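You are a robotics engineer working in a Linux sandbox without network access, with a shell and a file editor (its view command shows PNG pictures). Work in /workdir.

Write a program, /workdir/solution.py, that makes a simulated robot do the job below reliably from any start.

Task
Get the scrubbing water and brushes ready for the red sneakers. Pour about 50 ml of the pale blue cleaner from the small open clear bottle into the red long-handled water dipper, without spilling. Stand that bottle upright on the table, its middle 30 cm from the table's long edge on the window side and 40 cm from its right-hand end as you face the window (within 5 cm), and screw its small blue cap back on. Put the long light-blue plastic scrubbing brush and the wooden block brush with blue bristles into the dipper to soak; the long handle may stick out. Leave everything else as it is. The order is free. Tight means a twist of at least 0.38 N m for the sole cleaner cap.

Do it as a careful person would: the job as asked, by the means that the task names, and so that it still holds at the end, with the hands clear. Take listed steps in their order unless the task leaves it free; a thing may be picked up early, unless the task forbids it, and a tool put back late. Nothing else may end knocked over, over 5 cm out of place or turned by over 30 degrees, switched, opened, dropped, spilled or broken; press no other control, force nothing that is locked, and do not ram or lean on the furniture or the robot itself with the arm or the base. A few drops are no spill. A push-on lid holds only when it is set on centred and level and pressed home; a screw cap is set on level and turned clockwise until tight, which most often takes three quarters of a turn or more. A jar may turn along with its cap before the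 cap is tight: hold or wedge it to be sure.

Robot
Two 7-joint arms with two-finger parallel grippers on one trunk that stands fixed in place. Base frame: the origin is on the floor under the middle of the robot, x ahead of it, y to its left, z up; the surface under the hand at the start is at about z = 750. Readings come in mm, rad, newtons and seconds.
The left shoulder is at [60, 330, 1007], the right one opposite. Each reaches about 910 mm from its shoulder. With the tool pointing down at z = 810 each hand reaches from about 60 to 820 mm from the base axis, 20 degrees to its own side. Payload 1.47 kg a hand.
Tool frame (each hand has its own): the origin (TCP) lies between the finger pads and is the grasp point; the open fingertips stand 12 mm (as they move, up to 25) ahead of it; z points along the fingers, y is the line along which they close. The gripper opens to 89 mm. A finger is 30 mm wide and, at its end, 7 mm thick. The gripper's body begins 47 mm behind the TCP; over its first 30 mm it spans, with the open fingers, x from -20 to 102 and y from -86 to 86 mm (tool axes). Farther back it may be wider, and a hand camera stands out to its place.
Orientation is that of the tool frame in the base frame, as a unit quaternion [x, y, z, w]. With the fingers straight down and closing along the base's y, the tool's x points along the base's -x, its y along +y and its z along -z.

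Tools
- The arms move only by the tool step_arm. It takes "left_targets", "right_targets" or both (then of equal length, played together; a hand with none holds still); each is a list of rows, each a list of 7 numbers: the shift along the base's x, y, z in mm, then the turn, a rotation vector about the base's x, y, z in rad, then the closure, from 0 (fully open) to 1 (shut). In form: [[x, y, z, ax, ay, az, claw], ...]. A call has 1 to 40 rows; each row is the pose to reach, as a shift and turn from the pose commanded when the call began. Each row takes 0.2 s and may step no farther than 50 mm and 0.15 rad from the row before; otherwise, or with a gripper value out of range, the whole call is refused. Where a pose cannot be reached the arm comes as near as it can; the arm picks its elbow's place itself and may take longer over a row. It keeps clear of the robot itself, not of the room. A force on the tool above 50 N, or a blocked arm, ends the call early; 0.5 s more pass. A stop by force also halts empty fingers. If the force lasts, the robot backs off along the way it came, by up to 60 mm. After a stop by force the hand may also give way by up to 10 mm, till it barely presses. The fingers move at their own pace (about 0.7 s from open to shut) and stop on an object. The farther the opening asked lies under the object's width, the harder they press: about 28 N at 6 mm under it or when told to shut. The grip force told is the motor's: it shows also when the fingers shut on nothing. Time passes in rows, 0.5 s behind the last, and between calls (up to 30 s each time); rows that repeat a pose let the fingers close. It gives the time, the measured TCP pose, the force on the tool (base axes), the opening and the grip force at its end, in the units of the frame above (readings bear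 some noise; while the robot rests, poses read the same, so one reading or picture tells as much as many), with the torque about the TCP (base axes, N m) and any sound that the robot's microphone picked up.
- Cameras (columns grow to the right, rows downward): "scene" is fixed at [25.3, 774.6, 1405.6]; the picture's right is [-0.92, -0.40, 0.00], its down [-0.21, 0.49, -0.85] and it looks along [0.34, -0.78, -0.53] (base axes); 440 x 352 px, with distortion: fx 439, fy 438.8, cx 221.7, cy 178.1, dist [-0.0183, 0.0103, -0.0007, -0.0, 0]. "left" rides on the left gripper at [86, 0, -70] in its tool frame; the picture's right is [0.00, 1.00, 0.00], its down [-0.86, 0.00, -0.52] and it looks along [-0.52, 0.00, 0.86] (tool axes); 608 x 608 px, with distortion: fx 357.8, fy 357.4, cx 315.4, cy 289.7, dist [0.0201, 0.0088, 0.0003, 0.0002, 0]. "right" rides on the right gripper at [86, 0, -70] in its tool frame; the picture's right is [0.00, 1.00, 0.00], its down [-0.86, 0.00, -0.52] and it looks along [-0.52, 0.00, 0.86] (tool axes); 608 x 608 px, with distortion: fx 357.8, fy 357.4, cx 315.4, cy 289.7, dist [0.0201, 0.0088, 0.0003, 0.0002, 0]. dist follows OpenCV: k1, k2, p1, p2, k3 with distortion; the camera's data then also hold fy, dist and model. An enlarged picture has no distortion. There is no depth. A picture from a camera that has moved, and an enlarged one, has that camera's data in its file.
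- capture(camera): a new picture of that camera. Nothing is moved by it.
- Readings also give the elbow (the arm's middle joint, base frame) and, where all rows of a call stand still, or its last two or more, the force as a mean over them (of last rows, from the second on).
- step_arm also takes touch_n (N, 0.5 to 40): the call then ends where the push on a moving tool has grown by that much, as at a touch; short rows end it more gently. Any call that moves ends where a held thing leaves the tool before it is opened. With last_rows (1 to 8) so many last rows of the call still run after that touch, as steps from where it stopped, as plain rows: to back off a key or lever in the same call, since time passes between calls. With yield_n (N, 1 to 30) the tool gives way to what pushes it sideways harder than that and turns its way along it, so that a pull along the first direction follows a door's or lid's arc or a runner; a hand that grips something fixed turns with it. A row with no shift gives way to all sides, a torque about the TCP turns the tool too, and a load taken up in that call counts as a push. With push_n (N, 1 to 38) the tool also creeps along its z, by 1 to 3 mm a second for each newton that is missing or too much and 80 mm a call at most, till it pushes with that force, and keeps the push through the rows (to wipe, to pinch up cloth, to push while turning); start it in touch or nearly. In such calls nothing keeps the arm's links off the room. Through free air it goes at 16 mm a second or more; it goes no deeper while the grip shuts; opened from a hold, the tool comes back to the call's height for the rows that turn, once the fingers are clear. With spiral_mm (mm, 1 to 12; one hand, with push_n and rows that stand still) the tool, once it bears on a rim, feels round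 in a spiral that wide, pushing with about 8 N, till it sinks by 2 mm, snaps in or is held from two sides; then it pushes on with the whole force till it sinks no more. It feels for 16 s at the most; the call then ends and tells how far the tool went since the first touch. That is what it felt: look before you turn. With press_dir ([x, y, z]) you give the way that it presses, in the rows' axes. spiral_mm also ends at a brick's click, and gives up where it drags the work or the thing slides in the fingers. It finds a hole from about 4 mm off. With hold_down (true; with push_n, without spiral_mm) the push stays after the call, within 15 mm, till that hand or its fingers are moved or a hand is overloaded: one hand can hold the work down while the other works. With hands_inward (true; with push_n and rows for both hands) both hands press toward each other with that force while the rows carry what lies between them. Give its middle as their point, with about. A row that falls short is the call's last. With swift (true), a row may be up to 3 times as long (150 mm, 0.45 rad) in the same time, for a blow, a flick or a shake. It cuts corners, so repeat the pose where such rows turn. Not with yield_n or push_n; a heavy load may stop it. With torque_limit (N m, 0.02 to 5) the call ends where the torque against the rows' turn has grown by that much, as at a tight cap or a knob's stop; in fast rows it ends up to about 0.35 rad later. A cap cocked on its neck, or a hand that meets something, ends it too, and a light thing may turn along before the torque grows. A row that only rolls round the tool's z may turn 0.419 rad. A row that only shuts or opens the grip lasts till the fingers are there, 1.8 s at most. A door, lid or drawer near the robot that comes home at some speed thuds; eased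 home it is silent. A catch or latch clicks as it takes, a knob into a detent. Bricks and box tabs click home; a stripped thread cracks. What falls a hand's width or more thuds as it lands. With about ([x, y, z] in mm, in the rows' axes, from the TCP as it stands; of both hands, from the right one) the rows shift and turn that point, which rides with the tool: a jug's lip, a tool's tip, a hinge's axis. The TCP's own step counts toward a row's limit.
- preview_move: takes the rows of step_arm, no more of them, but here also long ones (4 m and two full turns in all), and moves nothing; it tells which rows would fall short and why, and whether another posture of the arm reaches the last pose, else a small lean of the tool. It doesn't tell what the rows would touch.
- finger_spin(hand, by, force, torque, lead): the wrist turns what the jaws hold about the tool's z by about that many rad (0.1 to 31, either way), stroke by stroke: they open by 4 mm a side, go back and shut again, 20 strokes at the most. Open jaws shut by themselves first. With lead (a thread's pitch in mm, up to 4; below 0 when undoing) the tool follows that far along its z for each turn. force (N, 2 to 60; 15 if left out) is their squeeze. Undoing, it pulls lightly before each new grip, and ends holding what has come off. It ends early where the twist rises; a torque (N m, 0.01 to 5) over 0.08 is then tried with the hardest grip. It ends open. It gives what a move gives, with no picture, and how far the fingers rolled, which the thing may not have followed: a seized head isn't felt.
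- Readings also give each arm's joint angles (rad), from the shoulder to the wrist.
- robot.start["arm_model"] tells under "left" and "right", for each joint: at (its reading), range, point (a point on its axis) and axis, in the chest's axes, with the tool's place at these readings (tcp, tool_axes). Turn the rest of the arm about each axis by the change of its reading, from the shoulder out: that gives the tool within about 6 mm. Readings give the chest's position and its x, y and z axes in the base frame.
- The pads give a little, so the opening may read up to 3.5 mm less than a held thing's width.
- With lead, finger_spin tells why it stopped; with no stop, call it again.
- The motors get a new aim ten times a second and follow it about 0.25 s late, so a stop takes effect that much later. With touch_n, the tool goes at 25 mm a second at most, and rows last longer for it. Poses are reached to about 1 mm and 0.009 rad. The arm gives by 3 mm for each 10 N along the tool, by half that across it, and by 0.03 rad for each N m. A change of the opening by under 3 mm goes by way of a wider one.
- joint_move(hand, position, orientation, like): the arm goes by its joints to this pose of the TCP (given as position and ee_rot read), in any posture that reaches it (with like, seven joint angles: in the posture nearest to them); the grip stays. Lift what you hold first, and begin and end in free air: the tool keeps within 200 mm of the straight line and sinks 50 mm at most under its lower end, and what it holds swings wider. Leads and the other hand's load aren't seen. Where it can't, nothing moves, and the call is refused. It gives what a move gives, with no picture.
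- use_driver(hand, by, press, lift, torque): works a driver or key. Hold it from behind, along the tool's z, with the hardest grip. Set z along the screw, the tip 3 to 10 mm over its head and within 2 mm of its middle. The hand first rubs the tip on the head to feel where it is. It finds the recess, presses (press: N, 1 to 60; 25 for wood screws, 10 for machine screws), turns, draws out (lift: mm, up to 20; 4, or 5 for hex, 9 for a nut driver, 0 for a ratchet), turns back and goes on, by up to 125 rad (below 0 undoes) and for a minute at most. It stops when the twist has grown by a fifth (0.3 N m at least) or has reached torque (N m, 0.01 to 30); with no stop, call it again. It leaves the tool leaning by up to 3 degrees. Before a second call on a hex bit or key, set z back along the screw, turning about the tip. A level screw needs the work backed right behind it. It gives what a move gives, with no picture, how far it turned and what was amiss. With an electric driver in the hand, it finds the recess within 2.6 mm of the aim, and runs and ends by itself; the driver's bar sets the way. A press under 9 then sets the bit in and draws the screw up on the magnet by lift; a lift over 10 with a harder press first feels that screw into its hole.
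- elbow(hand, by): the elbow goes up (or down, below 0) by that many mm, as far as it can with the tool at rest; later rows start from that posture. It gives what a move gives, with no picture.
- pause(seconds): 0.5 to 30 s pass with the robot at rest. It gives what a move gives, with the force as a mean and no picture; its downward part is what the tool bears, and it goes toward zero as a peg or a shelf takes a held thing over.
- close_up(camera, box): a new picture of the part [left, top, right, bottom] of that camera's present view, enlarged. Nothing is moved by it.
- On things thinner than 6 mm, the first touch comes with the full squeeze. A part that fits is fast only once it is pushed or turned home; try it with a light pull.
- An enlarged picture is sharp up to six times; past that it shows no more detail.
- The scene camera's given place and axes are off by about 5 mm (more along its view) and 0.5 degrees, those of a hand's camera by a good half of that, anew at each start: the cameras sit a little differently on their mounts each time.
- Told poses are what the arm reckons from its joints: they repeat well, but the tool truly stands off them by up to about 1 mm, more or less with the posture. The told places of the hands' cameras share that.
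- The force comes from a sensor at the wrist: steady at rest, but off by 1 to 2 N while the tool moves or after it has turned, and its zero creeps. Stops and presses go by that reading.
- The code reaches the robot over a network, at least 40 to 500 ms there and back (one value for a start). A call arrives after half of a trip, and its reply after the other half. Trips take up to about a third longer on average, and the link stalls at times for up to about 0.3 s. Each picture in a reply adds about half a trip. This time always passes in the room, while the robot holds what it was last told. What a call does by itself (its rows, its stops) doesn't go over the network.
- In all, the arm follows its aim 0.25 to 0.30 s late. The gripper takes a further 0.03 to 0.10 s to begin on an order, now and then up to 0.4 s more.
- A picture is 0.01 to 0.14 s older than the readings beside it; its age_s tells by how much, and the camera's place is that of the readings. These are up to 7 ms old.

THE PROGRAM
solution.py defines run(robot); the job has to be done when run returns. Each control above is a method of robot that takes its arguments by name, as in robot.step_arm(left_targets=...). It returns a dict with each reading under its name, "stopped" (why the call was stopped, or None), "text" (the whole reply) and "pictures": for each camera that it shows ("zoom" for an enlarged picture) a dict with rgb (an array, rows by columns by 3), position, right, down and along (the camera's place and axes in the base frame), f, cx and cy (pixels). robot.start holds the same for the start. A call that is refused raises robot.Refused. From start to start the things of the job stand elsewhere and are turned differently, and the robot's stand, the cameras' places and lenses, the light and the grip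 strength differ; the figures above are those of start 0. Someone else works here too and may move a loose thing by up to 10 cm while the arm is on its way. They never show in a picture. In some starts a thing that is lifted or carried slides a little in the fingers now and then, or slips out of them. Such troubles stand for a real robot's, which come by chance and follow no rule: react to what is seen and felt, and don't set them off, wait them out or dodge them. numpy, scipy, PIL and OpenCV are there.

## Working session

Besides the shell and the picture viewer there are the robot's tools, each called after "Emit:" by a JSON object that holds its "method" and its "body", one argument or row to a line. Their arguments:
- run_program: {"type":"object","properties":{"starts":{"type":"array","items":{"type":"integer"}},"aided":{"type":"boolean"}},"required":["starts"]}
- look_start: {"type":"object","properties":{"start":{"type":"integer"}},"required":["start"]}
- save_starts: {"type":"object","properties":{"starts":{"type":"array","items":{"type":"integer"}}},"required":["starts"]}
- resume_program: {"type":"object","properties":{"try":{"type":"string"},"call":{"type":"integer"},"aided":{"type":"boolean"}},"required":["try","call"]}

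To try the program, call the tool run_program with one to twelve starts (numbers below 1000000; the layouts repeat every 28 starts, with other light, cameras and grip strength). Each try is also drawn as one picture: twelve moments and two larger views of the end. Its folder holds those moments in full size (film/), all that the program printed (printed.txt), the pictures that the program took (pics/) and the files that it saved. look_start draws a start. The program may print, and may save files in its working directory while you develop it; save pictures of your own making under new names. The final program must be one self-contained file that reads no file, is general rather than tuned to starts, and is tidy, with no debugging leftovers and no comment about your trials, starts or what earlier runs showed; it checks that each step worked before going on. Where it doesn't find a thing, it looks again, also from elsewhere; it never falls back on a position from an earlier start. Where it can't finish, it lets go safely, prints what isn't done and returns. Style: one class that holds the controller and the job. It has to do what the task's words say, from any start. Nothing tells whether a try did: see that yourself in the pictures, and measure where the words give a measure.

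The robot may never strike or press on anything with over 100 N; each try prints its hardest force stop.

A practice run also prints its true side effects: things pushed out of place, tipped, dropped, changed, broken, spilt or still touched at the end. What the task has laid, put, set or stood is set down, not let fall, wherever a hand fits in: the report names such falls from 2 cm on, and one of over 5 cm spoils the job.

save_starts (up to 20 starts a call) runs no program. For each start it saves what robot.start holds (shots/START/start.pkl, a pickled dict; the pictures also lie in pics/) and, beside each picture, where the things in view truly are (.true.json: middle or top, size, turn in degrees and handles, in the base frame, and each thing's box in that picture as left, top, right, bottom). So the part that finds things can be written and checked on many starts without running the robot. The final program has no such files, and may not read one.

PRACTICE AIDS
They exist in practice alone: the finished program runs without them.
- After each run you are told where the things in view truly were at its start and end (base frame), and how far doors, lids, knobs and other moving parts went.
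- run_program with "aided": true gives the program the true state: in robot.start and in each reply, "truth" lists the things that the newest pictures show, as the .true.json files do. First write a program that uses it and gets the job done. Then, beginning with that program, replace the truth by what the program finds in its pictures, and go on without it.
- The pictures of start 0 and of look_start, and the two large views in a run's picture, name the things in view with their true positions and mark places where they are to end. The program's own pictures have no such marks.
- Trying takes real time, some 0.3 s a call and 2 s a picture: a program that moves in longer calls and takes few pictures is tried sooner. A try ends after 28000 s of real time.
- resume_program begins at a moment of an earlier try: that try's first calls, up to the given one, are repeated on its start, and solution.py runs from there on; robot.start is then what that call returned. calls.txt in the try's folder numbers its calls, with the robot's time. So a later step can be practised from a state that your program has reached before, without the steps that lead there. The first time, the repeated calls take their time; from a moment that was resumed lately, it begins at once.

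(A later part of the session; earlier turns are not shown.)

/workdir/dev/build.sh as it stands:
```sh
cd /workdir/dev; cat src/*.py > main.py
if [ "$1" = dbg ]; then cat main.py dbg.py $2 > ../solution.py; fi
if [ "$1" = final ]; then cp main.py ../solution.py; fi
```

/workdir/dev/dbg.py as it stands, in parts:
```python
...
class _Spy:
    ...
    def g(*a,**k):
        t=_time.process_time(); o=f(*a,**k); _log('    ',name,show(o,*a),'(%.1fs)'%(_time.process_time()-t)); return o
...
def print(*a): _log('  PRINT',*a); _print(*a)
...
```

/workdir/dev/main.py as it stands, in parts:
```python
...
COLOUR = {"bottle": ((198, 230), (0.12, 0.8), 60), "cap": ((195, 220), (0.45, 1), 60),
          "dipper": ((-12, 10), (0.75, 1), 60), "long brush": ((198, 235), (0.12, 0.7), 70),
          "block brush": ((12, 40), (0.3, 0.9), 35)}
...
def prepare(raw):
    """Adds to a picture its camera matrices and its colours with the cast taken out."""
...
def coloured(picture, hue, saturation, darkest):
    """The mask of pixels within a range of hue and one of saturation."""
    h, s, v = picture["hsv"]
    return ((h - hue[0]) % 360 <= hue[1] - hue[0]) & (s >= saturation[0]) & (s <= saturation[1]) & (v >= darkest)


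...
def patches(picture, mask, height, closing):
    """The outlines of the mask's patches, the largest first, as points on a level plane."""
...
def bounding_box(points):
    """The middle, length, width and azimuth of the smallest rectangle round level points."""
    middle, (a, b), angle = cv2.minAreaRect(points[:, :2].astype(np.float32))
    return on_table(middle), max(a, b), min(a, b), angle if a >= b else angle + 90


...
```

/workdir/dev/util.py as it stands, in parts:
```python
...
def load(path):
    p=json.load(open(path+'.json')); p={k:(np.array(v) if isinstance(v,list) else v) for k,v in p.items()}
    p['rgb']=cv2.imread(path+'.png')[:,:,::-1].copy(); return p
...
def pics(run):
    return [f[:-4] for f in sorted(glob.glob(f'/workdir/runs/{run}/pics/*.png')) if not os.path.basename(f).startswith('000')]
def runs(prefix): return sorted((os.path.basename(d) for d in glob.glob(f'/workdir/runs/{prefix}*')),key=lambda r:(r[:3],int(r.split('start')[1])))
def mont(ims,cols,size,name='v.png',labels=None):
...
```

```bash
cd /workdir/dev; cat src/c_vision.py
```

```text
# ---------------------------------------------------------------- pictures

def prepare(raw):
    """Adds to a picture its camera matrices and its colours with the cast taken out."""
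    picture = dict(raw)
    picture["position"] = np.array(raw["position"], float)
    picture["axes"] = np.array([raw["right"], raw["down"], raw["along"]], float)
    picture["matrix"] = np.array([[raw["f"], 0, raw["cx"]], [0, raw.get("fy", raw["f"]), raw["cy"]], [0, 0, 1]], float)
    picture["dist"] = np.array(raw.get("dist", np.zeros(5)), float)
    rgb = cv2.GaussianBlur(np.asarray(raw["rgb"], np.float32), (0, 0), 0.8) + 1
    high, low = rgb.max(2), rgb.min(2)
    grey = rgb[(low > 0.75 * high) & (high > 30) & (high < 200)]
    if len(grey) > 1000:
        rgb /= np.median(grey / grey.mean(1, keepdims=True), axis=0)
    picture["colour"] = rgb
    picture["hsv"] = cv2.split(cv2.cvtColor(rgb, cv2.COLOR_RGB2HSV))
    return picture


def project(picture, points):
    """The pixels at which base-frame points show."""
    local = (points - picture["position"]) @ picture["axes"].T
    x, y = np.moveaxis(local[..., :2] / np.maximum(local[..., 2:], 1.0), -1, 0)
    k1, k2, p1, p2, k3 = picture["dist"]
    r2 = np.minimum(x * x + y * y, 2.5)
    radial = 1 + r2 * (k1 + r2 * (k2 + r2 * k3))
    bent = np.stack([x * radial + 2 * p1 * x * y + p2 * (r2 + 2 * x * x),
                     y * radial + 2 * p2 * x * y + p1 * (r2 + 2 * y * y)], -1)
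    return bent * np.diag(picture["matrix"])[:2] + picture["matrix"][:2, 2]


def on_plane(picture, pixels, height):
    """Where the pixels' rays meet the level plane at that height above the table."""
    flat = cv2.undistortPoints(np.asarray(pixels, float).reshape(-1, 1, 2), picture["matrix"], picture["dist"])[:, 0]
    rays = np.column_stack([flat, np.ones(len(flat))]) @ picture["axes"]
    reach = (TABLE + height - picture["position"][2]) / np.minimum(rays[:, 2], -1e-3)
    return picture["position"] + rays * reach[:, None]


def sample(image, pixels):
    """The image's values at the pixels; NaN outside it."""
    return ndimage.map_coordinates(image, [pixels[..., 1], pixels[..., 0]], output=float, order=1, cval=np.nan)


def pixels_per_mm(picture, point):
    return picture["f"] / max((point - picture["position"]) @ picture["axes"][2], 30.0)


def coloured(picture, hue, saturation, darkest):
    """The mask of pixels within a range of hue and one of saturation."""
    h, s, v = picture["hsv"]
    return ((h - hue[0]) % 360 <= hue[1] - hue[0]) & (s >= saturation[0]) & (s <= saturation[1]) & (v >= darkest)


def paleness(picture):
    return np.log(picture["colour"][..., 2] + 15)


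def blueness(picture):
    return np.log((picture["colour"][..., 2] + 15) / (picture["colour"][..., 0] + 15))


def blue_excess(picture):
    return np.maximum(picture["colour"][..., 2] - picture["colour"][..., 0], 0) / 100


def red_excess(picture):
    return np.maximum(picture["colour"][..., 0] - picture["colour"][..., 1], 0) / 150


def patches(picture, mask, height, closing):
    """The outlines of the mask's patches, the largest first, as points on a level plane."""
    kernel = cv2.getStructuringElement(cv2.MORPH_ELLIPSE, (closing, closing))
    mask = cv2.morphologyEx(mask.astype(np.uint8), cv2.MORPH_OPEN, np.ones((2, 2), np.uint8))
    mask = cv2.morphologyEx(mask, cv2.MORPH_CLOSE, kernel)
    contours = sorted(cv2.findContours(mask, cv2.RETR_EXTERNAL, cv2.CHAIN_APPROX_NONE)[0], key=cv2.contourArea)
    return [on_plane(picture, c[:, 0], height) for c in contours[::-1] if cv2.contourArea(c) > 60]


def bounding_box(points):
    """The middle, length, width and azimuth of the smallest rectangle round level points."""
    middle, (a, b), angle = cv2.minAreaRect(points[:, :2].astype(np.float32))
    return on_table(middle), max(a, b), min(a, b), angle if a >= b else angle + 90


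def outline(picture, points):
    """Which of a body's points make its outline in the picture, and the outward directions there."""
    pixels = project(picture, points)
    offset = pixels - pixels.mean(0)
    spread, axes = np.linalg.eigh(np.cov(offset.T))
    even = offset @ axes / np.sqrt(spread) @ axes.T
    sector = ((np.arctan2(even[:, 1], even[:, 0]) / (2 * np.pi) + 0.5) * 72).astype(int) % 72
    order = np.lexsort((np.hypot(*even.T), sector))
    chosen = order[np.append(np.diff(sector[order]) > 0, True)]
    tangent = np.roll(pixels[chosen], -1, 0) - np.roll(pixels[chosen], 1, 0)
    return chosen, tangent[:, ::-1] * [1, -1] / (np.linalg.norm(tangent, axis=1, keepdims=True) + 1e-9)


def edge_steps(picture, image, points, outward, gap):
    """By how much the image falls across an outline, squashed to between -1 and 1."""
    pixels = project(picture, points)
    step = sample(image, pixels - outward * gap) - sample(image, pixels + outward * gap)
    return np.tanh(np.nan_to_num(step) / 0.4)


def fit_outline(picture, image, surface, place, guess):
    """Adjusts the values with which place(values, surface) puts a body's outline on the image's edges.

    Gives the values and the share of the outline along which an edge shows.
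    """
    values = np.array(guess, float)
    for gap, stride in ((4.0, 3.0), (1.5, 1.0)):
        chosen, outward = outline(picture, place(values, surface))
        values = optimize.minimize(
            lambda trial: -edge_steps(picture, image, place(trial, surface[chosen]), outward, gap).mean(),
            values, method="Nelder-Mead",
            options={"initial_simplex": np.vstack([values, values + stride * np.eye(len(values))]),
                     "xatol": 0.03, "fatol": 1e-4}).x
    steps = edge_steps(picture, image, place(values, surface[chosen]), outward, 2.0)
    return values, float((steps > 0.25).mean())


def fit_standing(picture, image, profile, guess, span, slack=0.0):
    """Finds a round thing that stands within span of the guess, and how well its outline shows.

    The camera's height is uncertain, so the foot may show up to slack above or below the table.
    """
    def foot(values):
        return on_table(values) + UP * slack * np.tanh(values[2] / 7)

    surface = turned_surface(profile)
    steps = np.linspace(-span, span, 21)
    feet = on_table(guess) + np.array([(x, y, 0) for x in steps for y in steps])
    chosen, outward = outline(picture, surface + on_table(guess))
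    gap = max(2.0, span / 10 * pixels_per_mm(picture, on_table(guess)))
    best = feet[edge_steps(picture, image, feet[:, None] + surface[chosen], outward, gap).mean(1).argmax()]
    values, share = fit_outline(picture, image, surface, lambda trial, points: points + foot(trial), best * [1, 1, 0])
    return {"at": on_table(values), "foot": foot(values), "share": share}


def best_of(finds, least):
    return max((find for find in finds if find["share"] >= least), key=lambda find: find["share"], default=None)


def share_inside(picture, mask, points):
    """The share of the points that show inside the mask."""
    return float(np.mean(sample(mask.astype(np.float32), project(picture, points)) > 0.5))


def ring(middle, radius):
    return middle + radius * np.array([heading(azimuth) for azimuth in range(0, 360, 5)])


def see_cap(picture):
    mask = coloured(picture, *COLOUR["cap"])
    finds = []
    for patch in patches(picture, mask, 10, 3):
        middle, length, width, _ = bounding_box(patch)
        if width > 20 and length < 55:
            find = fit_standing(picture, blue_excess(picture), CAP, middle, 10)
            if share_inside(picture, mask, ring(find["at"] + UP * CAP[-1][1], 11)) > 0.7:
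                finds.append(find)
    return best_of(finds, 0.75)


def see_bottle(picture):
    mask = coloured(picture, *COLOUR["bottle"])
    finds = []
    for patch in patches(picture, mask, 40, 5)[:8]:
        middle, length, width, _ = bounding_box(patch)
        if 12 < width < 70 and 25 < length < 260:
            find = fit_standing(picture, paleness(picture), BOTTLE, middle, 35, slack=7)
            if share_inside(picture, mask, ring(find["at"] + UP * 25, 12)) > 0.25:
                finds.append(find)
    return best_of(finds, 0.68)


def see_dipper(picture):
    mask = coloured(picture, *COLOUR["dipper"])
    finds = []
    for patch in patches(picture, mask, BOWL[-1][1], 7)[:3]:
        middle, length, width, azimuth = bounding_box(patch)
        if width > 40 and 120 < length < 450:
            for shift in (-1, 1):
                guess = middle + heading(azimuth) * shift * max(length / 2 - BOWL[-1][0], 0)
                find = fit_standing(picture, red_excess(picture), BOWL, guess, 60)
                if share_inside(picture, mask, ring(find["at"] + UP * 110, 76)) > 0.5:
                    finds.append(find)
    return best_of(finds, 0.45)


def see_long_brush(picture):
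    """The long brush's middle, and the azimuth from its handle to its head."""
    mask = coloured(picture, *COLOUR["long brush"])
    closing = int(7 * picture["f"] / (picture["position"][2] - TABLE)) | 1
    for patch in patches(picture, mask, 14, closing):
        middle, length, width, azimuth = bounding_box(patch)
        if 205 < length < 275 and 22 < width < 75:
            along, across = (patch - middle) @ heading(azimuth), (patch - middle) @ heading(azimuth + 90)
            if np.ptp(across[along > 65]) < np.ptp(across[along < -65]):
                along = -along
            tail, neck = (patch[abs(along - station) < 20].mean(0) for station in (-70, 10))
            azimuth = azimuth_of(neck - tail)
            along = (patch - neck) @ heading(azimuth)
            return {"at": on_table(neck + heading(azimuth) * (along.min() + along.max()) / 2), "azimuth": azimuth}
    return None


def see_block_brush(picture):
    """The middle and azimuth of the wooden block that is dotted with blue bristles."""
    closing = int(9 * picture["f"] / (picture["position"][2] - TABLE)) | 1
    finds = []
    for patch in patches(picture, coloured(picture, *COLOUR["block brush"]), 14, closing):
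        middle, length, width, azimuth = bounding_box(patch)
        if 92 < length < 135 and 15 < width < 52:
            top = np.array([middle + heading(azimuth) * along + heading(azimuth + 90) * across + UP * 20
                            for along in range(-40, 41) for across in range(-12, 13)])
            wood, tufts = np.percentile(np.nan_to_num(sample(blueness(picture), project(picture, top))), [15, 95])
            if wood < -0.2 and tufts > -0.2:
                finds.append({"at": middle, "azimuth": azimuth, "share": 1 - (abs(length - 112) + abs(width - 35)) / 50})
    return best_of(finds, 0.3)


SEE = {"bottle": see_bottle, "cap": see_cap, "dipper": see_dipper,
       "long brush": see_long_brush, "block brush": see_block_brush}


def shows_capped(picture, foot):
    return share_inside(picture, coloured(picture, *COLOUR["cap"]), ring(foot + UP * (CAP_SEAT + 11), 12)) > 0.6


def see_soaking(picture, name, dipper):
    """Where a brush shows in the dipper, seen from above; or None."""
    inside = [patch[np.linalg.norm((patch - dipper)[:, :2], axis=1) < BOWL[-1][0] + 5]
              for patch in patches(picture, coloured(picture, *COLOUR[name]), WATER + 10, 5)]
    boxes = [bounding_box(patch) for patch in inside if len(patch) > 20]
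    for middle, length, width, azimuth in boxes:
        if length > 35 and width > 8 and apart(middle, dipper) < 70:
            return {"at": middle, "azimuth": azimuth}
    return None


def see_level(picture, foot):
    """The height of the liquid in the standing bottle, from the bright disc of its surface."""
    heights = np.arange(8.0, BOTTLE[1][1], 0.25)
    discs = np.array([ring(foot + UP * height, BOTTLE[0][0] - BOTTLE_WALL) for height in heights])
    pixels = project(picture, discs)
    tangent = np.roll(pixels, 1, 1) - np.roll(pixels, -1, 1)
    outward = tangent[..., ::-1] * [1, -1] / np.linalg.norm(tangent, axis=-1, keepdims=True)
    steps = edge_steps(picture, 3 * paleness(picture) + blue_excess(picture), discs, outward, 2.0)
    inside = sample(blueness(picture), pixels - 3 * outward)
    score = np.where(inside > 0.08, steps, 0).mean(1)
    return float(heights[score.argmax()]) if score.max() > 0.2 else None


def slid(pose, height, slide):
    """A thing's foot and axes after a slide: a shift along its own axes and swings about its x and y."""
    foot, axes = pose
    swung = axes @ Rotation.from_rotvec(np.radians([slide[3], slide[4], 0])).as_matrix()
    return foot + axes @ (slide[:3] + UP * height / 2) - swung[:, 2] * height / 2, swung


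def see_slide(picture, name, pose, guess):
    """How far the held bottle or cap shows off a pose, and how well its outline shows."""
    profile, image, reach = (BOTTLE, paleness(picture), 60) if name == "bottle" else (CAP, blue_excess(picture), 12)
    surface = turned_surface(profile)

    def place(slide, points):
        foot, axes = slid(pose, profile[-1][1], slide)
        return foot + points @ axes.T

    fits = [fit_outline(picture, image, surface, place, guess)]
    if fits[0][1] < 0.85:
        trials = []
        for z in range(-reach, 13, 4):
            chosen, outward = outline(picture, place(guess + [0, 0, z, 0, 0], surface))
            for x, swing in itertools.product(range(-12, 13, 3), range(-16, 17, 4)):
                trial = guess + [x, 0, z, 0, swing]
                trials.append((-edge_steps(picture, image, place(trial, surface[chosen]), outward, 7).mean(), trial))
        trials.sort(key=lambda trial: trial[0])
        fits += [fit_outline(picture, image, surface, place, trial) for _, trial in trials[:3]]
    return max(fits, key=lambda fit: fit[1])


def bare_table(picture):
    """An image that is 1 on the plain grey table top, NaN on the hand's own parts and 0 elsewhere."""
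    _, saturation, value = picture["hsv"]
    own = np.zeros(value.shape, np.uint8)
    own[int(0.88 * len(own)):] = 1
    for sphere in picture["hand"]:
        if (sphere[:3] - picture["position"]) @ picture["axes"][2] > 30:
            radius = (sphere[3] + 6) * pixels_per_mm(picture, sphere[:3])
            cv2.circle(own, project(picture, sphere[:3]).astype(int), int(radius), 1, -1)
    shade = np.log(cv2.GaussianBlur(value, (0, 0), 1.0) + 10)
    smooth = cv2.morphologyEx(shade, cv2.MORPH_GRADIENT, np.ones((5, 5), np.uint8)) < 0.15
    plain = smooth & (cv2.blur(saturation, (5, 5)) < 0.25) & (own == 0)
    plain &= value > 0.55 * np.median(value[plain])
    plain = cv2.morphologyEx(plain.astype(np.uint8), cv2.MORPH_OPEN, np.ones((15, 15), np.uint8))
    _, labels, stats, _ = cv2.connectedComponentsWithStats(plain, connectivity=4)
    bare = np.zeros(value.shape, np.float32)
    typical = np.median(value[plain > 0])
    for label in 1 + np.flatnonzero(stats[1:, cv2.CC_STAT_AREA] > 4000):
        region = labels == label
        if region.sum() > 20000 or (np.median(value[region]) < 1.2 * typical and np.median(saturation[region]) < 0.13):
            bare[region] = 1
    return np.where(own > 0, np.nan, cv2.dilate(bare, np.ones((5, 5), np.uint8)))


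def see_table_corner(pictures):
    """The table's far right corner and the azimuth across the table; None unless both edges show."""
    top = np.stack(np.meshgrid(np.arange(200.0, 1300, 4), np.arange(-1000.0, 500, 4), [TABLE], indexing="ij"), -1)[:, :, 0]
    views = np.array([sample(picture["bare"], project(picture, top)) for picture in pictures])
    bare = (views > 0.5).any(0)
    beyond = (views < 0.5).any(0) & ~bare

    def edge(azimuth, axis, step):
        """How many border points lie on the best line across the azimuth, and how far out it is."""
        out = top[bare & np.roll(beyond, -step, axis)] @ heading(azimuth)
        near = abs(out[:, None] - out) < 5
        best = near[near.sum(1).argmax()] if len(out) else []
        return np.sum(best), (out[best].mean() if len(out) else 0.0), azimuth

    count, far, azimuth = max(edge(azimuth, 0, 1) for azimuth in np.arange(-20, 20.1, 0.5))
    end_count, end, _ = edge(azimuth - 90, 1, -1)
    if min(count, end_count) < 40:
        return None
    return on_table(heading(azimuth) * far + heading(azimuth - 90) * end), azimuth


def carve_clutter(pictures):
    """The cells of the grid where something may be, since the table does not show through them.

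    Clear things can pass for table, so two pictures that show something colourless outvote one that does not.
    """
    pixels = [project(picture, GRID) for picture in pictures]
    views = np.array([sample(picture["bare"], where) for picture, where in zip(pictures, pixels)])
    grey = np.array([sample(coloured(picture, (0, 360), (0, 0.25), 55).astype(float), where) > 0.5
                     for picture, where in zip(pictures, pixels)])
    closed = ~(views > 0.5).any(0)
    clear = (((views < 0.5) & grey).sum(0) >= 2) & ((views > 0.5).sum(0) < 2)
    standing = np.cumprod(closed | clear, axis=2).astype(bool)
    jutting = ndimage.binary_opening(closed & ((views < 0.5).sum(0) >= 3), np.ones((2, 2, 2)))
    borders = cv2.findContours((~closed[:, :, 0]).astype(np.uint8), cv2.RETR_EXTERNAL, cv2.CHAIN_APPROX_SIMPLE)[0]
    table = np.zeros(GRID.shape[:2], np.uint8)
    cv2.fillConvexPoly(table, cv2.convexHull(max(borders, key=cv2.contourArea)), 1)
    return (standing | jutting) & ndimage.binary_erosion(table, iterations=3)[..., None]
```

```bash
cd /workdir/dev; cat util.py tv.py sm.py dbg.py ed.py; ls /workdir/runs | tr '\n' ' '
```

```text
import json, pickle, numpy as np, glob, os
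def truth(s):
    T={}
    for c in ('scene','left','right'):
        for t in json.load(open(f'/workdir/shots/{s}/pics/000_{c}.true.json'))['things']:
            T.setdefault(t['name'],dict(t)).setdefault('cams',[]).append(c)
    return T
def start(s): return pickle.load(open(f'/workdir/shots/{s}/start.pkl','rb'))
import cv2
def load(path):
    p=json.load(open(path+'.json')); p={k:(np.array(v) if isinstance(v,list) else v) for k,v in p.items()}
    p['rgb']=cv2.imread(path+'.png')[:,:,::-1].copy(); return p
def KD(p): return np.array([[p['f'],0,p['cx']],[0,p.get('fy',p['f']),p['cy']],[0,0,1.]]),np.array(p.get('dist',np.zeros(5)),float)
def proj(p,X):
    X=np.atleast_2d(np.asarray(X,float)); R=np.array([p['right'],p['down'],p['along']]); c=(X-p['position'])@R.T
    K,D=KD(p); return cv2.projectPoints(c,np.zeros(3),np.zeros(3),K,D)[0][:,0]
def rays(p,uv):
    K,D=KD(p); n=cv2.undistortPoints(np.asarray(uv,float).reshape(-1,1,2),K,D)[:,0]
    R=np.array([p['right'],p['down'],p['along']]); d=np.c_[n,np.ones(len(n))]@R; return d/np.linalg.norm(d,axis=1)[:,None]
def onz(p,uv,z):
    d=rays(p,uv); return p['position']+d*((z-p['position'][2])/d[:,2])[:,None]
def plane_view(p,o,ex,ey,xr,yr,res):
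    xs=np.arange(*xr,res); ys=np.arange(*yr,res)[::-1]
    G=np.asarray(o,float)+xs[None,:,None]*np.asarray(ex,float)+ys[:,None,None]*np.asarray(ey,float)
    uv=proj(p,G.reshape(-1,3)).reshape(len(ys),len(xs),2).astype(np.float32)
    return cv2.remap(p['rgb'],uv[...,0],uv[...,1],cv2.INTER_CUBIC),xs,ys
def grid(im,xs,ys,step=10):
    im=im.copy(); o=im.copy()
    for v in np.arange(np.ceil(xs[0]/step)*step,xs[-1],step):
        i=int(np.argmin(abs(xs-v))); cv2.line(o,(i,0),(i,len(ys)),(255,255,0),1); cv2.putText(im,'%d'%v,(i+1,10),0,0.33,(255,255,0),1);cv2.putText(o,'%d'%v,(i+1,10),0,0.33,(255,255,0),1)
    for v in np.arange(np.ceil(ys[-1]/step)*step,ys[0],step):
        i=int(np.argmin(abs(ys-v))); cv2.line(o,(0,i),(len(xs),i),(255,255,0),1); cv2.putText(im,'%d'%v,(0,i-1),0,0.33,(255,255,0),1);cv2.putText(o,'%d'%v,(0,i-1),0,0.33,(255,255,0),1)
    return cv2.addWeighted(im,0.75,o,0.25,0)
def save(n,im): cv2.imwrite('/workdir/dev/'+n,im[:,:,::-1] if im.ndim==3 else im)
def hcat(ims):
    h=max(i.shape[0] for i in ims); return np.hstack([np.pad(i,((0,h-i.shape[0]),(0,0),(0,0))) for i in ims])
def vcat(ims):
    w=max(i.shape[1] for i in ims); return np.vstack([np.pad(i,((0,0),(0,w-i.shape[1]),(0,0))) for i in ims])
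def pics(run):
    return [f[:-4] for f in sorted(glob.glob(f'/workdir/runs/{run}/pics/*.png')) if not os.path.basename(f).startswith('000')]
def runs(prefix): return sorted((os.path.basename(d) for d in glob.glob(f'/workdir/runs/{prefix}*')),key=lambda r:(r[:3],int(r.split('start')[1])))
def mont(ims,cols,size,name='v.png',labels=None):
    out=[]
    for i,im in enumerate(ims):
        if im.ndim==2: im=np.dstack([im]*3)
        im=np.clip(im,0,255).astype(np.uint8); s=size/max(im.shape[:2]); im=cv2.resize(im,None,fx=s,fy=s,interpolation=cv2.INTER_AREA if s<1 else cv2.INTER_CUBIC)
        c=np.zeros((size,size,3),np.uint8); c[:im.shape[0],:im.shape[1]]=im[:size,:size]
        if labels: cv2.putText(c,labels[i],(3,12),0,0.42,(255,255,0),1)
        out.append(c)
    while len(out)%cols: out.append(np.zeros_like(out[0]))
    save(name,np.vstack([np.hstack(out[i:i+cols]) for i in range(0,len(out),cols)]))
def toolof(p):
    C=np.array([[0,1,0],[-.857,0,-.515],[-.515,0,.857]]); R=p['axes'].T@C; return p['position']-R@[86,0,-70],R
OFF={}
for ks,o in (((0,9,18),(0,0)),((1,14,16,17,19,20,24,26,27),(-50,0)),((2,4,5),(0,50)),((3,10,13,21),(-50,50)),((6,7,8,11,15,23),(-50,-50)),((12,22),(0,-50)),((25,),(50,0))):
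    for k in ks: OFF[k]=np.array(o)
def off(r): return OFF[int(r.split('start')[1])%28]
def named(r,key):
    P=pics(r); return [P[int(l.split()[2])] for l in open(f'/workdir/runs/{r}/trace.txt') if ' pic ' in l and key in l]
import sys,time; from util import *; import main as M
def tr(T):
    o={}
    for k,n in (('bottle','bottle'),('cap','cap'),('dipper','dipper'),('long','long brush'),('block','block brush')):
        if k in T:
            c=np.array(T[k]['centre'],float); y=T[k]['yaw']
            if k=='dipper': c=c-M.heading(y)*71
            if k=='long': y+=180
            o[n]=(c,y)
    return o
if __name__=='__main__':
  for name in sys.argv[2:]:
    name=[n for n in M.SEE if n.startswith(name)][0]; print(name); t0=time.time();n=0
    for r in runs(sys.argv[1]):
        log=json.load(open(f'/workdir/runs/{r}/log.json')); s=r[4:]+': '
        for i,(f,T) in enumerate(zip(pics(r),log)):
            p=M.prepare(load(f)); o=M.SEE[name](p); n+=1
            if o:
                c,y=tr({**log[-1],**T})[name]; d=o['at']-c
                s+=f"[{i} {d[0]:.0f},{d[1]:.0f}"+(f" {o['share']:.2f}"[0:5] if 'share' in o else '')+(f" {(o['azimuth']-y+90)%(180 if 'block' in name else 360)-90:.0f}d" if 'azimuth' in o else '')+(f" {o['tufts']:.3f}" if 'tufts' in o else '')+"]"
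        print(s)
    print('s/pic',(time.time()-t0)/n)
import sys,re; from util import *
for r in runs(sys.argv[1]):
    T=open(f'/workdir/runs/{r}/trace.txt').read()
    lv=re.findall(r'see_level (\S+)',T); le=re.findall(r'^(\d+) .*the (\w+ \w+) leant.*?(\d+) N',T,re.M)
    sl=[(m[0][0],float(m[1].split(',')[2]),m[2]) for m in re.findall(r"see_slide \('(\w+)', \[(.*?)\], ([\d.]+)",T)]
    f=lambda k:' '.join('%.0f'%z for n,z,s in sl if n==k)[:40]+' min '+min([s for n,z,s in sl if n==k],default='')
    print(r[4:],'lv',' '.join(lv[1:]),'| b',f('b'),'| c',f('c'),le or '')


# ---- development only
import json as _json, time as _time, traceback as _tb
_N={'sole cleaner bottle':'bottle','sole cleaner cap':'cap','red water dipper':'dipper','blue scrubbing brush':'long','blue-bristled block brush':'block'}
_LOG=open('trace.txt','w'); _T={}; _PICS=[]
def _log(*a): _LOG.write(' '.join(str(x) for x in a)+'\n'); _LOG.flush()
def _r(v,n=1): return np.round(np.asarray(v,float),n).tolist()
class _Spy:
    def __init__(s,r): s.r=r; s.start=dict(r.start); s.Refused=r.Refused; s.n=0; s.note(r.start)
    def note(s,o):
        for t in o.get('truth',[]):
            k=_N.get(t['name'],t['name']); p=_T.get(k)
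            if 'centre' in t and (k in _N.values() or p) and (not p or np.abs(np.subtract(t['centre'],p['centre'])).max()>(0.5 if k in _N.values() else 3) or t.get('tilt')!=p.get('tilt')): _log('      TRUE',k,t['centre'],'yaw',t.get('yaw'),'tilt',t.get('tilt'),t.get('foot_top_z'))
            _T[k]=t
    def __getattr__(s,name):
        def f(**k):
            import sys
            who=[fr.name for fr in _tb.extract_stack() if fr.name not in('f','g','run','step','<lambda>')][-3:]
            try: o=getattr(s.r,name)(**k)
            except s.r.Refused as e: _log('REFUSED',name,who,e); raise
            s.n+=1
            h=k.get('hand') or k.get('camera') or ('left' if 'left_targets' in k else 'right')
            extra=[l for l in o['text'].split('\n') if l.strip() and not l.startswith(('left_','right_','chest','t:','left joints','right joints','stopped'))]
            if name in('capture','close_up'):
                _log(s.n,'pic',len(_PICS),h,'/'.join(who)); s.note(o); _PICS.append({k:v for k,v in _T.items() if k in _N.values()})
            elif name=='preview_move': _log(s.n,'preview',o['text'][:200].replace('\n',' '))
            else: _log(s.n,o['t'],'/'.join(who),h[0],o[h+'_position'],'F',o[h+'_ft_force'],'T',o[h+'_ft_torque'],'w',o[h+'_width'],o[h+'_finger_force'],'q',_r(o[h+'_joint angles']),('STOP '+o['stopped'][:110]) if o['stopped'] else '',str(extra)[:300] if extra else '')
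            return o
        return f
def _wrap(name,show,obj=None):
    f=getattr(obj,name) if obj else globals()[name]
    def g(*a,**k):
        t=_time.process_time(); o=f(*a,**k); _log('    ',name,show(o,*a),'(%.1fs)'%(_time.process_time()-t)); return o
    setattr(obj,name,g) if obj else globals().__setitem__(name,g)
def _th(t): return t and {k:_r(v,2 if k=='share' else 1) for k,v in t.items()}
_wrap('see_slide',lambda o,*a:(a[1],_r(o[0]),_r(o[1],2)))
_wrap('see_level',lambda o,*a:o)
_wrap('rate_routes',lambda o,*a:(_r(np.sort(o[0])[:4]),_r(o[1][o[0].argmin()])))
_wrap('choose',lambda o,*a:_r(o),Job)
_wrap('still_there',lambda o,s,n,*a:(n,o,_th(s.things.get(n))),Job)
_wrap('survey',lambda o,s,*a:({n:_th(t) for n,t in s.things.items()},s.goal is not None and _r(s.goal)),Job)
_wrap('centre_on_bottle',lambda o,s,*a:_th(s.things['bottle']),Job)
_wrap('see_soaking',lambda o,*a:(a[1],_th(o)))
_wrap('feel_rim',lambda o,s,*a:_r(o,2),Job)
_print=print
def print(*a): _log('  PRINT',*a); _print(*a)
_run=run
def run(robot):
    try: _run(_Spy(robot))
    except Exception: _log(_tb.format_exc()); print(_tb.format_exc()[-300:])
    _json.dump(_PICS,open('log.json','w'))
def sub(f,*pairs):
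    s=open('/workdir/dev/src/'+f).read()
    for a,b in zip(pairs[::2],pairs[1::2]):
        assert s.count(a)==1,(s.count(a),a); s=s.replace(a,b)
    open('/workdir/dev/src/'+f,'w').write(s)
def block(f,a,b,new):
    s=open('/workdir/dev/src/'+f).read(); i=s.index(a); j=s.index(b,i+1) if b else len(s)
    open('/workdir/dev/src/'+f,'w').write(s[:i]+new+s[j:])
003_start0 004_start0 005_start0 006_start0 007_start0 008_start12 008_start3 009_start5 009_start9 010_start1 010_start2 010_start4 010_start6 010_start7 010_start8 011_start2 011_start6 012_start10 012_start11 012_start12 012_start25 013_start13 013_start14 013_start15 013_start16 013_start17 013_start18 013_start19 013_start20 013_start21 013_start22 013_start23 013_start24 014_start17 
```

```bash
cd /workdir/dev; sh build.sh; cat > t1.py <<'E'
from util import *; import main as M
P=pics('013_start16')
print(len(P))
ims=[];lab=[]
for i in (4,5):
    p=M.prepare(load(P[i])); m=M.coloured(p,*M.COLOUR['long brush'])
    ims+= [p['rgb'],m*255.]; lab+=[str(i)]*2
    closing = int(7 * p["f"] / (p["position"][2] - 750)) | 1
    print([np.round(M.bounding_box(x)[1:],0).tolist()+np.round(M.bounding_box(x)[0][:2]).tolist() for x in M.patches(p,m,14,closing)])
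mont(ims,2,500,labels=lab)
E
python3 t1.py; cat /workdir/runs/013_start16/printed.txt; grep -m3 "TRUE long" /workdir/runs/013_start16/trace.txt
```

```text
84
[[188.0, 58.0, 76.0, 348.0, 186.0], [52.0, 45.0, 90.0, 678.0, -133.0], [41.0, 37.0, 90.0, 471.0, -225.0], [99.0, 37.0, 90.0, 232.0, 120.0]]
[[181.0, 36.0, 64.0, 328.0, 177.0], [43.0, 35.0, 68.0, 463.0, -222.0]]
Poured about 51 ml of the cleaner.
The cap is tight after 356 degrees.
The block brush is in the dipper.
Mishap: the long brush is not to be seen.
Mishap: the long brush is not to be seen.
Mishap: the long brush is not to be seen.
Mishap: the long brush is not to be seen.
Mishap: the long brush is not to be seen.
Not done: soaking the long brush.
      TRUE long [339.0, 197.0, 765.0] yaw -111.0 tilt 0 [750.0, 780.0]
```

View /workdir/dev/v.png

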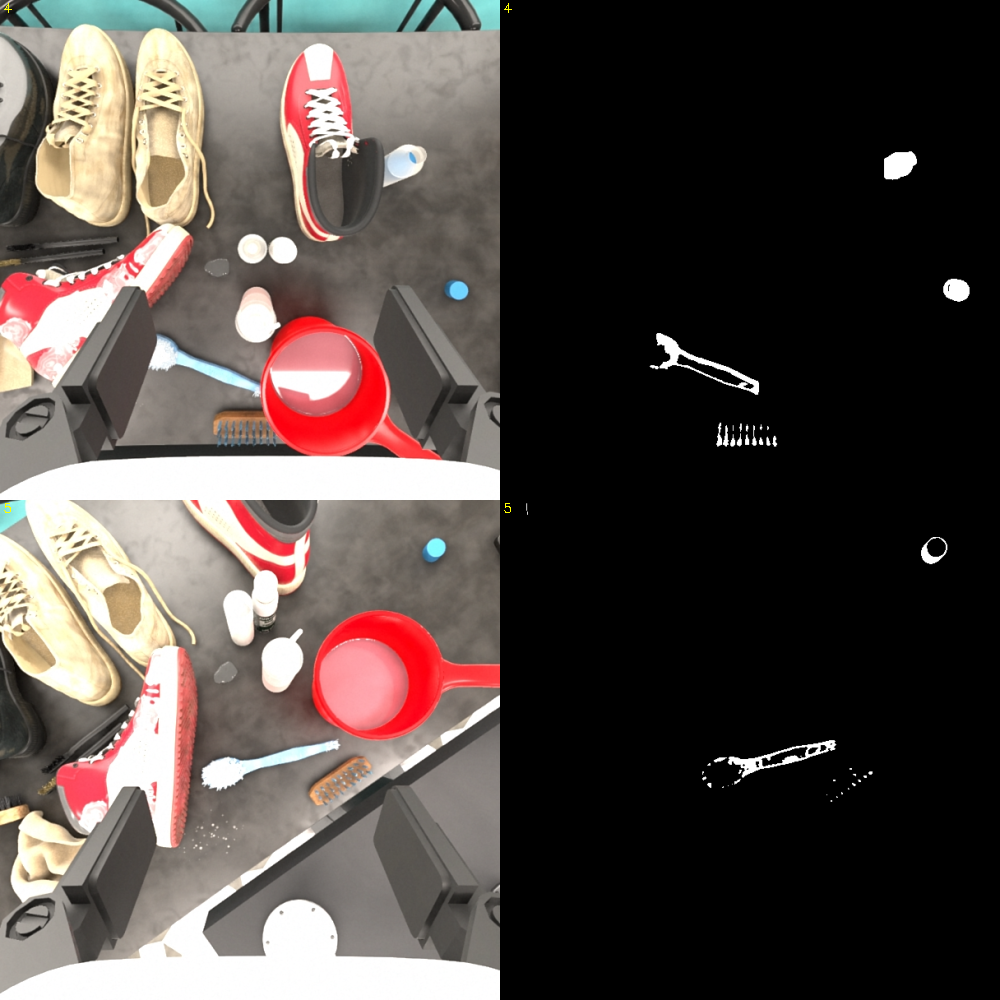

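```bash
cd /workdir/dev; ls /workdir/shots | sort -n | tr '\n' ' '; cat > t2.py <<'E'
from util import *; import main as M
for r in runs('01')+runs('008')+runs('009'):
    P=pics(r)
    if len(P)<8: continue
    s=r+' '
    for i in (2,3,4,5):
        p=load(P[i]); rgb=cv2.GaussianBlur(p['rgb'].astype(np.float32),(0,0),0.8)+1
        high,low=rgb.max(2),rgb.min(2); g=rgb[(low>0.75*high)&(high>30)&(high<200)]
        s+='| %3.0f %s '%(np.median(g),' '.join('%.2f'%x for x in np.median(g/g.mean(1,keepdims=True),axis=0)[[0,2]]))
    print(s)
E
python3 t2.py
```

```text
0 1 2 3 4 5 6 7 8 9 10 11 12 13 14 15 16 17 18 19 20 21 22 23 24 25 26 27 010_start1 |  69 1.03 0.96 |  66 1.03 0.96 |  58 1.02 0.96 |  58 1.03 0.96 
010_start2 |  68 1.02 0.98 |  66 1.01 0.98 |  71 1.00 0.99 |  72 1.00 0.99 
010_start4 |  74 1.00 1.00 |  74 0.99 1.00 |  65 0.99 1.01 |  67 0.99 1.01 
010_start6 |  77 0.99 1.01 |  72 0.99 1.02 |  73 0.98 1.02 |  69 0.98 1.03 
010_start7 |  75 1.00 1.00 |  70 1.00 1.00 |  62 0.99 1.01 |  61 0.99 1.01 
010_start8 |  80 0.99 1.01 |  75 1.00 1.00 |  78 0.99 1.01 |  76 0.99 1.01 
011_start2 |  69 1.02 0.98 |  67 1.01 0.98 |  74 1.00 0.99 |  78 1.03 0.97 
011_start6 |  76 0.99 1.01 |  73 0.99 1.02 |  74 0.98 1.02 |  75 0.95 1.03 
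012_start10 |  65 1.01 0.99 |  70 1.01 0.99 |  73 1.00 1.00 |  71 0.99 1.00 
012_start11 |  74 1.01 0.99 |  74 1.01 0.99 |  67 1.01 1.00 |  68 0.98 1.03 
012_start12 |  63 1.04 0.95 |  61 1.04 0.95 |  63 1.04 0.96 |  72 1.03 0.94 
012_start25 |  67 1.03 0.97 |  75 1.02 0.98 |  78 1.02 0.98 |  66 1.02 0.96 
013_start13 |  63 1.02 0.97 |  69 1.01 0.98 |  75 1.00 0.99 |  72 1.00 0.99 
013_start14 |  65 1.05 0.94 |  67 1.04 0.94 |  69 1.03 0.97 |  65 1.03 0.97 
013_start15 |  68 1.06 0.92 |  83 1.05 0.93 |  69 1.07 0.93 |  73 1.07 0.93 
013_start16 |  72 1.01 0.98 |  74 1.01 0.98 |  99 1.06 0.94 | 112 1.06 0.94 
013_start17 |  66 1.03 0.96 |  73 1.02 0.97 |  69 1.00 0.98 |  64 1.00 0.98 
013_start18 |  72 1.02 0.98 |  88 1.01 0.99 |  75 1.00 1.00 |  73 1.00 1.00 
013_start19 |  68 1.04 0.96 |  70 1.04 0.96 |  58 1.06 0.94 |  61 1.06 0.94 
013_start20 |  71 1.02 0.97 |  70 1.02 0.98 |  66 1.03 0.97 |  69 1.03 0.97 
013_start21 |  68 1.02 0.98 |  84 1.01 0.98 |  76 1.02 0.98 |  68 1.02 0.98 
013_start22 |  71 1.03 0.96 |  79 1.02 0.97 |  74 1.01 0.98 |  70 1.01 0.98 
013_start23 |  67 1.01 0.98 |  73 1.01 0.99 |  75 1.01 0.98 |  72 1.01 0.99 
013_start24 |  65 1.03 0.96 |  60 1.03 0.97 |  69 1.03 0.97 |  63 1.03 0.97 
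014_start17 |  65 1.02 0.97 |  66 1.02 0.97 |  72 1.02 0.97 |  67 1.02 0.97 
008_start3 |  75 0.99 1.01 |  65 0.98 1.03 |  66 0.97 1.03 |  62 0.97 1.04 
008_start12 |  66 1.03 0.94 |  69 1.05 0.95 |  62 1.04 0.96 |  65 1.04 0.96 
```

Emit:
{"method": "save_starts", "body": {
  "starts": [500,501,502,503,504,505,506,507,508,509,510,511,512,513,514,515,516,517,518,519]
}}

```text
shots/500: start.pkl, pics/000_scene.true.json, pics/000_right.true.json, pics/000_left.true.json
shots/501: start.pkl, pics/000_scene.true.json, pics/000_right.true.json, pics/000_left.true.json
shots/502: start.pkl, pics/000_scene.true.json, pics/000_right.true.json, pics/000_left.true.json
shots/503: start.pkl, pics/000_scene.true.json, pics/000_right.true.json, pics/000_left.true.json
shots/504: start.pkl, pics/000_scene.true.json, pics/000_right.true.json, pics/000_left.true.json
shots/505: start.pkl, pics/000_scene.true.json, pics/000_right.true.json, pics/000_left.true.json
shots/506: start.pkl, pics/000_scene.true.json, pics/000_right.true.json, pics/000_left.true.json
shots/507: start.pkl, pics/000_scene.true.json, pics/000_right.true.json, pics/000_left.true.json
shots/508: start.pkl, pics/000_scene.true.json, pics/000_right.true.json, pics/000_left.true.json
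shots/509: start.pkl, pics/000_scene.true.json, pics/000_right.true.json, pics/000_left.true.json
shots/510: start.pkl, pics/000_scene.true.json, pics/000_right.true.json, pics/000_left.true.json
shots/511: start.pkl, pics/000_scene.true.json, pics/000_right.true.json, pics/000_left.true.json
shots/512: start.pkl, pics/000_scene.true.json, pics/000_right.true.json, pics/000_left.true.json
shots/513: start.pkl, pics/000_scene.true.json, pics/000_right.true.json, pics/000_left.true.json
shots/514: start.pkl, pics/000_scene.true.json, pics/000_right.true.json, pics/000_left.true.json
shots/515: start.pkl, pics/000_scene.true.json, pics/000_right.true.json, pics/000_left.true.json
shots/516: start.pkl, pics/000_scene.true.json, pics/000_right.true.json, pics/000_left.true.json
shots/517: start.pkl, pics/000_scene.true.json, pics/000_right.true.json, pics/000_left.true.json
shots/518: start.pkl, pics/000_scene.true.json, pics/000_right.true.json, pics/000_left.true.json
shots/519: start.pkl, pics/000_scene.true.json, pics/000_right.true.json, pics/000_left.true.json
```

Emit:
{"method": "save_starts", "body": {
  "starts": [520,521,522,523,524,525,526,527,528,529,530,531,532,533,534,535,536,537,538,539]
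}}

```text
shots/520: start.pkl, pics/000_scene.true.json, pics/000_right.true.json, pics/000_left.true.json
shots/521: start.pkl, pics/000_scene.true.json, pics/000_right.true.json, pics/000_left.true.json
shots/522: start.pkl, pics/000_scene.true.json, pics/000_right.true.json, pics/000_left.true.json
shots/523: start.pkl, pics/000_scene.true.json, pics/000_right.true.json, pics/000_left.true.json
shots/524: start.pkl, pics/000_scene.true.json, pics/000_right.true.json, pics/000_left.true.json
shots/525: start.pkl, pics/000_scene.true.json, pics/000_right.true.json, pics/000_left.true.json
shots/526: start.pkl, pics/000_scene.true.json, pics/000_right.true.json, pics/000_left.true.json
shots/527: start.pkl, pics/000_scene.true.json, pics/000_right.true.json, pics/000_left.true.json
shots/528: start.pkl, pics/000_scene.true.json, pics/000_right.true.json, pics/000_left.true.json
shots/529: start.pkl, pics/000_scene.true.json, pics/000_right.true.json, pics/000_left.true.json
shots/530: start.pkl, pics/000_scene.true.json, pics/000_right.true.json, pics/000_left.true.json
shots/531: start.pkl, pics/000_scene.true.json, pics/000_right.true.json, pics/000_left.true.json
shots/532: start.pkl, pics/000_scene.true.json, pics/000_right.true.json, pics/000_left.true.json
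shots/533: start.pkl, pics/000_scene.true.json, pics/000_right.true.json, pics/000_left.true.json
shots/534: start.pkl, pics/000_scene.true.json, pics/000_right.true.json, pics/000_left.true.json
shots/535: start.pkl, pics/000_scene.true.json, pics/000_right.true.json, pics/000_left.true.json
shots/536: start.pkl, pics/000_scene.true.json, pics/000_right.true.json, pics/000_left.true.json
shots/537: start.pkl, pics/000_scene.true.json, pics/000_right.true.json, pics/000_left.true.json
shots/538: start.pkl, pics/000_scene.true.json, pics/000_right.true.json, pics/000_left.true.json
shots/539: start.pkl, pics/000_scene.true.json, pics/000_right.true.json, pics/000_left.true.json
```

Emit:
{"method": "save_starts", "body": {
  "starts": [540,541,542,543,544,545,546,547,548,549,550,551,552,553,554,555,556,557,558,559]
}}

```text
shots/540: start.pkl, pics/000_scene.true.json, pics/000_right.true.json, pics/000_left.true.json
shots/541: start.pkl, pics/000_scene.true.json, pics/000_right.true.json, pics/000_left.true.json
shots/542: start.pkl, pics/000_scene.true.json, pics/000_right.true.json, pics/000_left.true.json
shots/543: start.pkl, pics/000_scene.true.json, pics/000_right.true.json, pics/000_left.true.json
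shots/544: start.pkl, pics/000_scene.true.json, pics/000_right.true.json, pics/000_left.true.json
shots/545: start.pkl, pics/000_scene.true.json, pics/000_right.true.json, pics/000_left.true.json
shots/546: start.pkl, pics/000_scene.true.json, pics/000_right.true.json, pics/000_left.true.json
shots/547: start.pkl, pics/000_scene.true.json, pics/000_right.true.json, pics/000_left.true.json
shots/548: start.pkl, pics/000_scene.true.json, pics/000_right.true.json, pics/000_left.true.json
shots/549: start.pkl, pics/000_scene.true.json, pics/000_right.true.json, pics/000_left.true.json
shots/550: start.pkl, pics/000_scene.true.json, pics/000_right.true.json, pics/000_left.true.json
shots/551: start.pkl, pics/000_scene.true.json, pics/000_right.true.json, pics/000_left.true.json
shots/552: start.pkl, pics/000_scene.true.json, pics/000_right.true.json, pics/000_left.true.json
shots/553: start.pkl, pics/000_scene.true.json, pics/000_right.true.json, pics/000_left.true.json
shots/554: start.pkl, pics/000_scene.true.json, pics/000_right.true.json, pics/000_left.true.json
shots/555: start.pkl, pics/000_scene.true.json, pics/000_right.true.json, pics/000_left.true.json
shots/556: start.pkl, pics/000_scene.true.json, pics/000_right.true.json, pics/000_left.true.json
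shots/557: start.pkl, pics/000_scene.true.json, pics/000_right.true.json, pics/000_left.true.json
shots/558: start.pkl, pics/000_scene.true.json, pics/000_right.true.json, pics/000_left.true.json
shots/559: start.pkl, pics/000_scene.true.json, pics/000_right.true.json, pics/000_left.true.json
```

```bash
cd /workdir/dev; cat > t3.py <<'E'
from util import *; import main as M
S=sorted(int(x) for x in os.listdir('/workdir/shots'))
R=[]
for s in S:
    for c in ('left','right'):
        p=load(f'/workdir/shots/{s}/pics/000_{c}'); rgb=cv2.GaussianBlur(p['rgb'].astype(np.float32),(0,0),0.8)+1
        high,low=rgb.max(2),rgb.min(2); g=rgb[(low>0.7*high)&(high>20)&(high<200)]
        cast=np.median(g/g.mean(1,keepdims=True),axis=0)
        R.append((s,c,np.median(g),cast[0]/cast[2],(low>250)[:530].mean(),p['rgb']))
print('bright',np.round(np.sort([r[2] for r in R]))[::6], sorted([round(r[2]) for r in R])[-12:]); print('cast',np.round(np.sort([r[3] for r in R]),2)[::8],np.max([r[3] for r in R]))
sel=sorted(R,key=lambda r:-r[2])[:6]+sorted(R,key=lambda r:r[2])[:2]+sorted(R,key=lambda r:r[3])[:2]+sorted(R,key=lambda r:-r[3])[:2]
mont([r[5] for r in sel],4,360,labels=['%d %s %.0f %.2f'%r[:4] for r in sel])
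E
python3 t3.py
```

```text
bright [53. 56. 58. 59. 60. 61. 62. 63. 63. 63. 64. 64. 65. 65. 65. 66. 66. 67.
 67. 67. 68. 68. 68. 69. 69. 71. 72. 73. 75. 82.] [74, 74, 74, 74, 75, 76, 76, 79, 79, 79, 82, 116]
cast [0.89 0.93 0.96 0.97 0.98 0.99 1.   1.01 1.01 1.02 1.03 1.04 1.04 1.05
 1.05 1.06 1.07 1.08 1.08 1.1  1.1  1.13] 1.3202778
```

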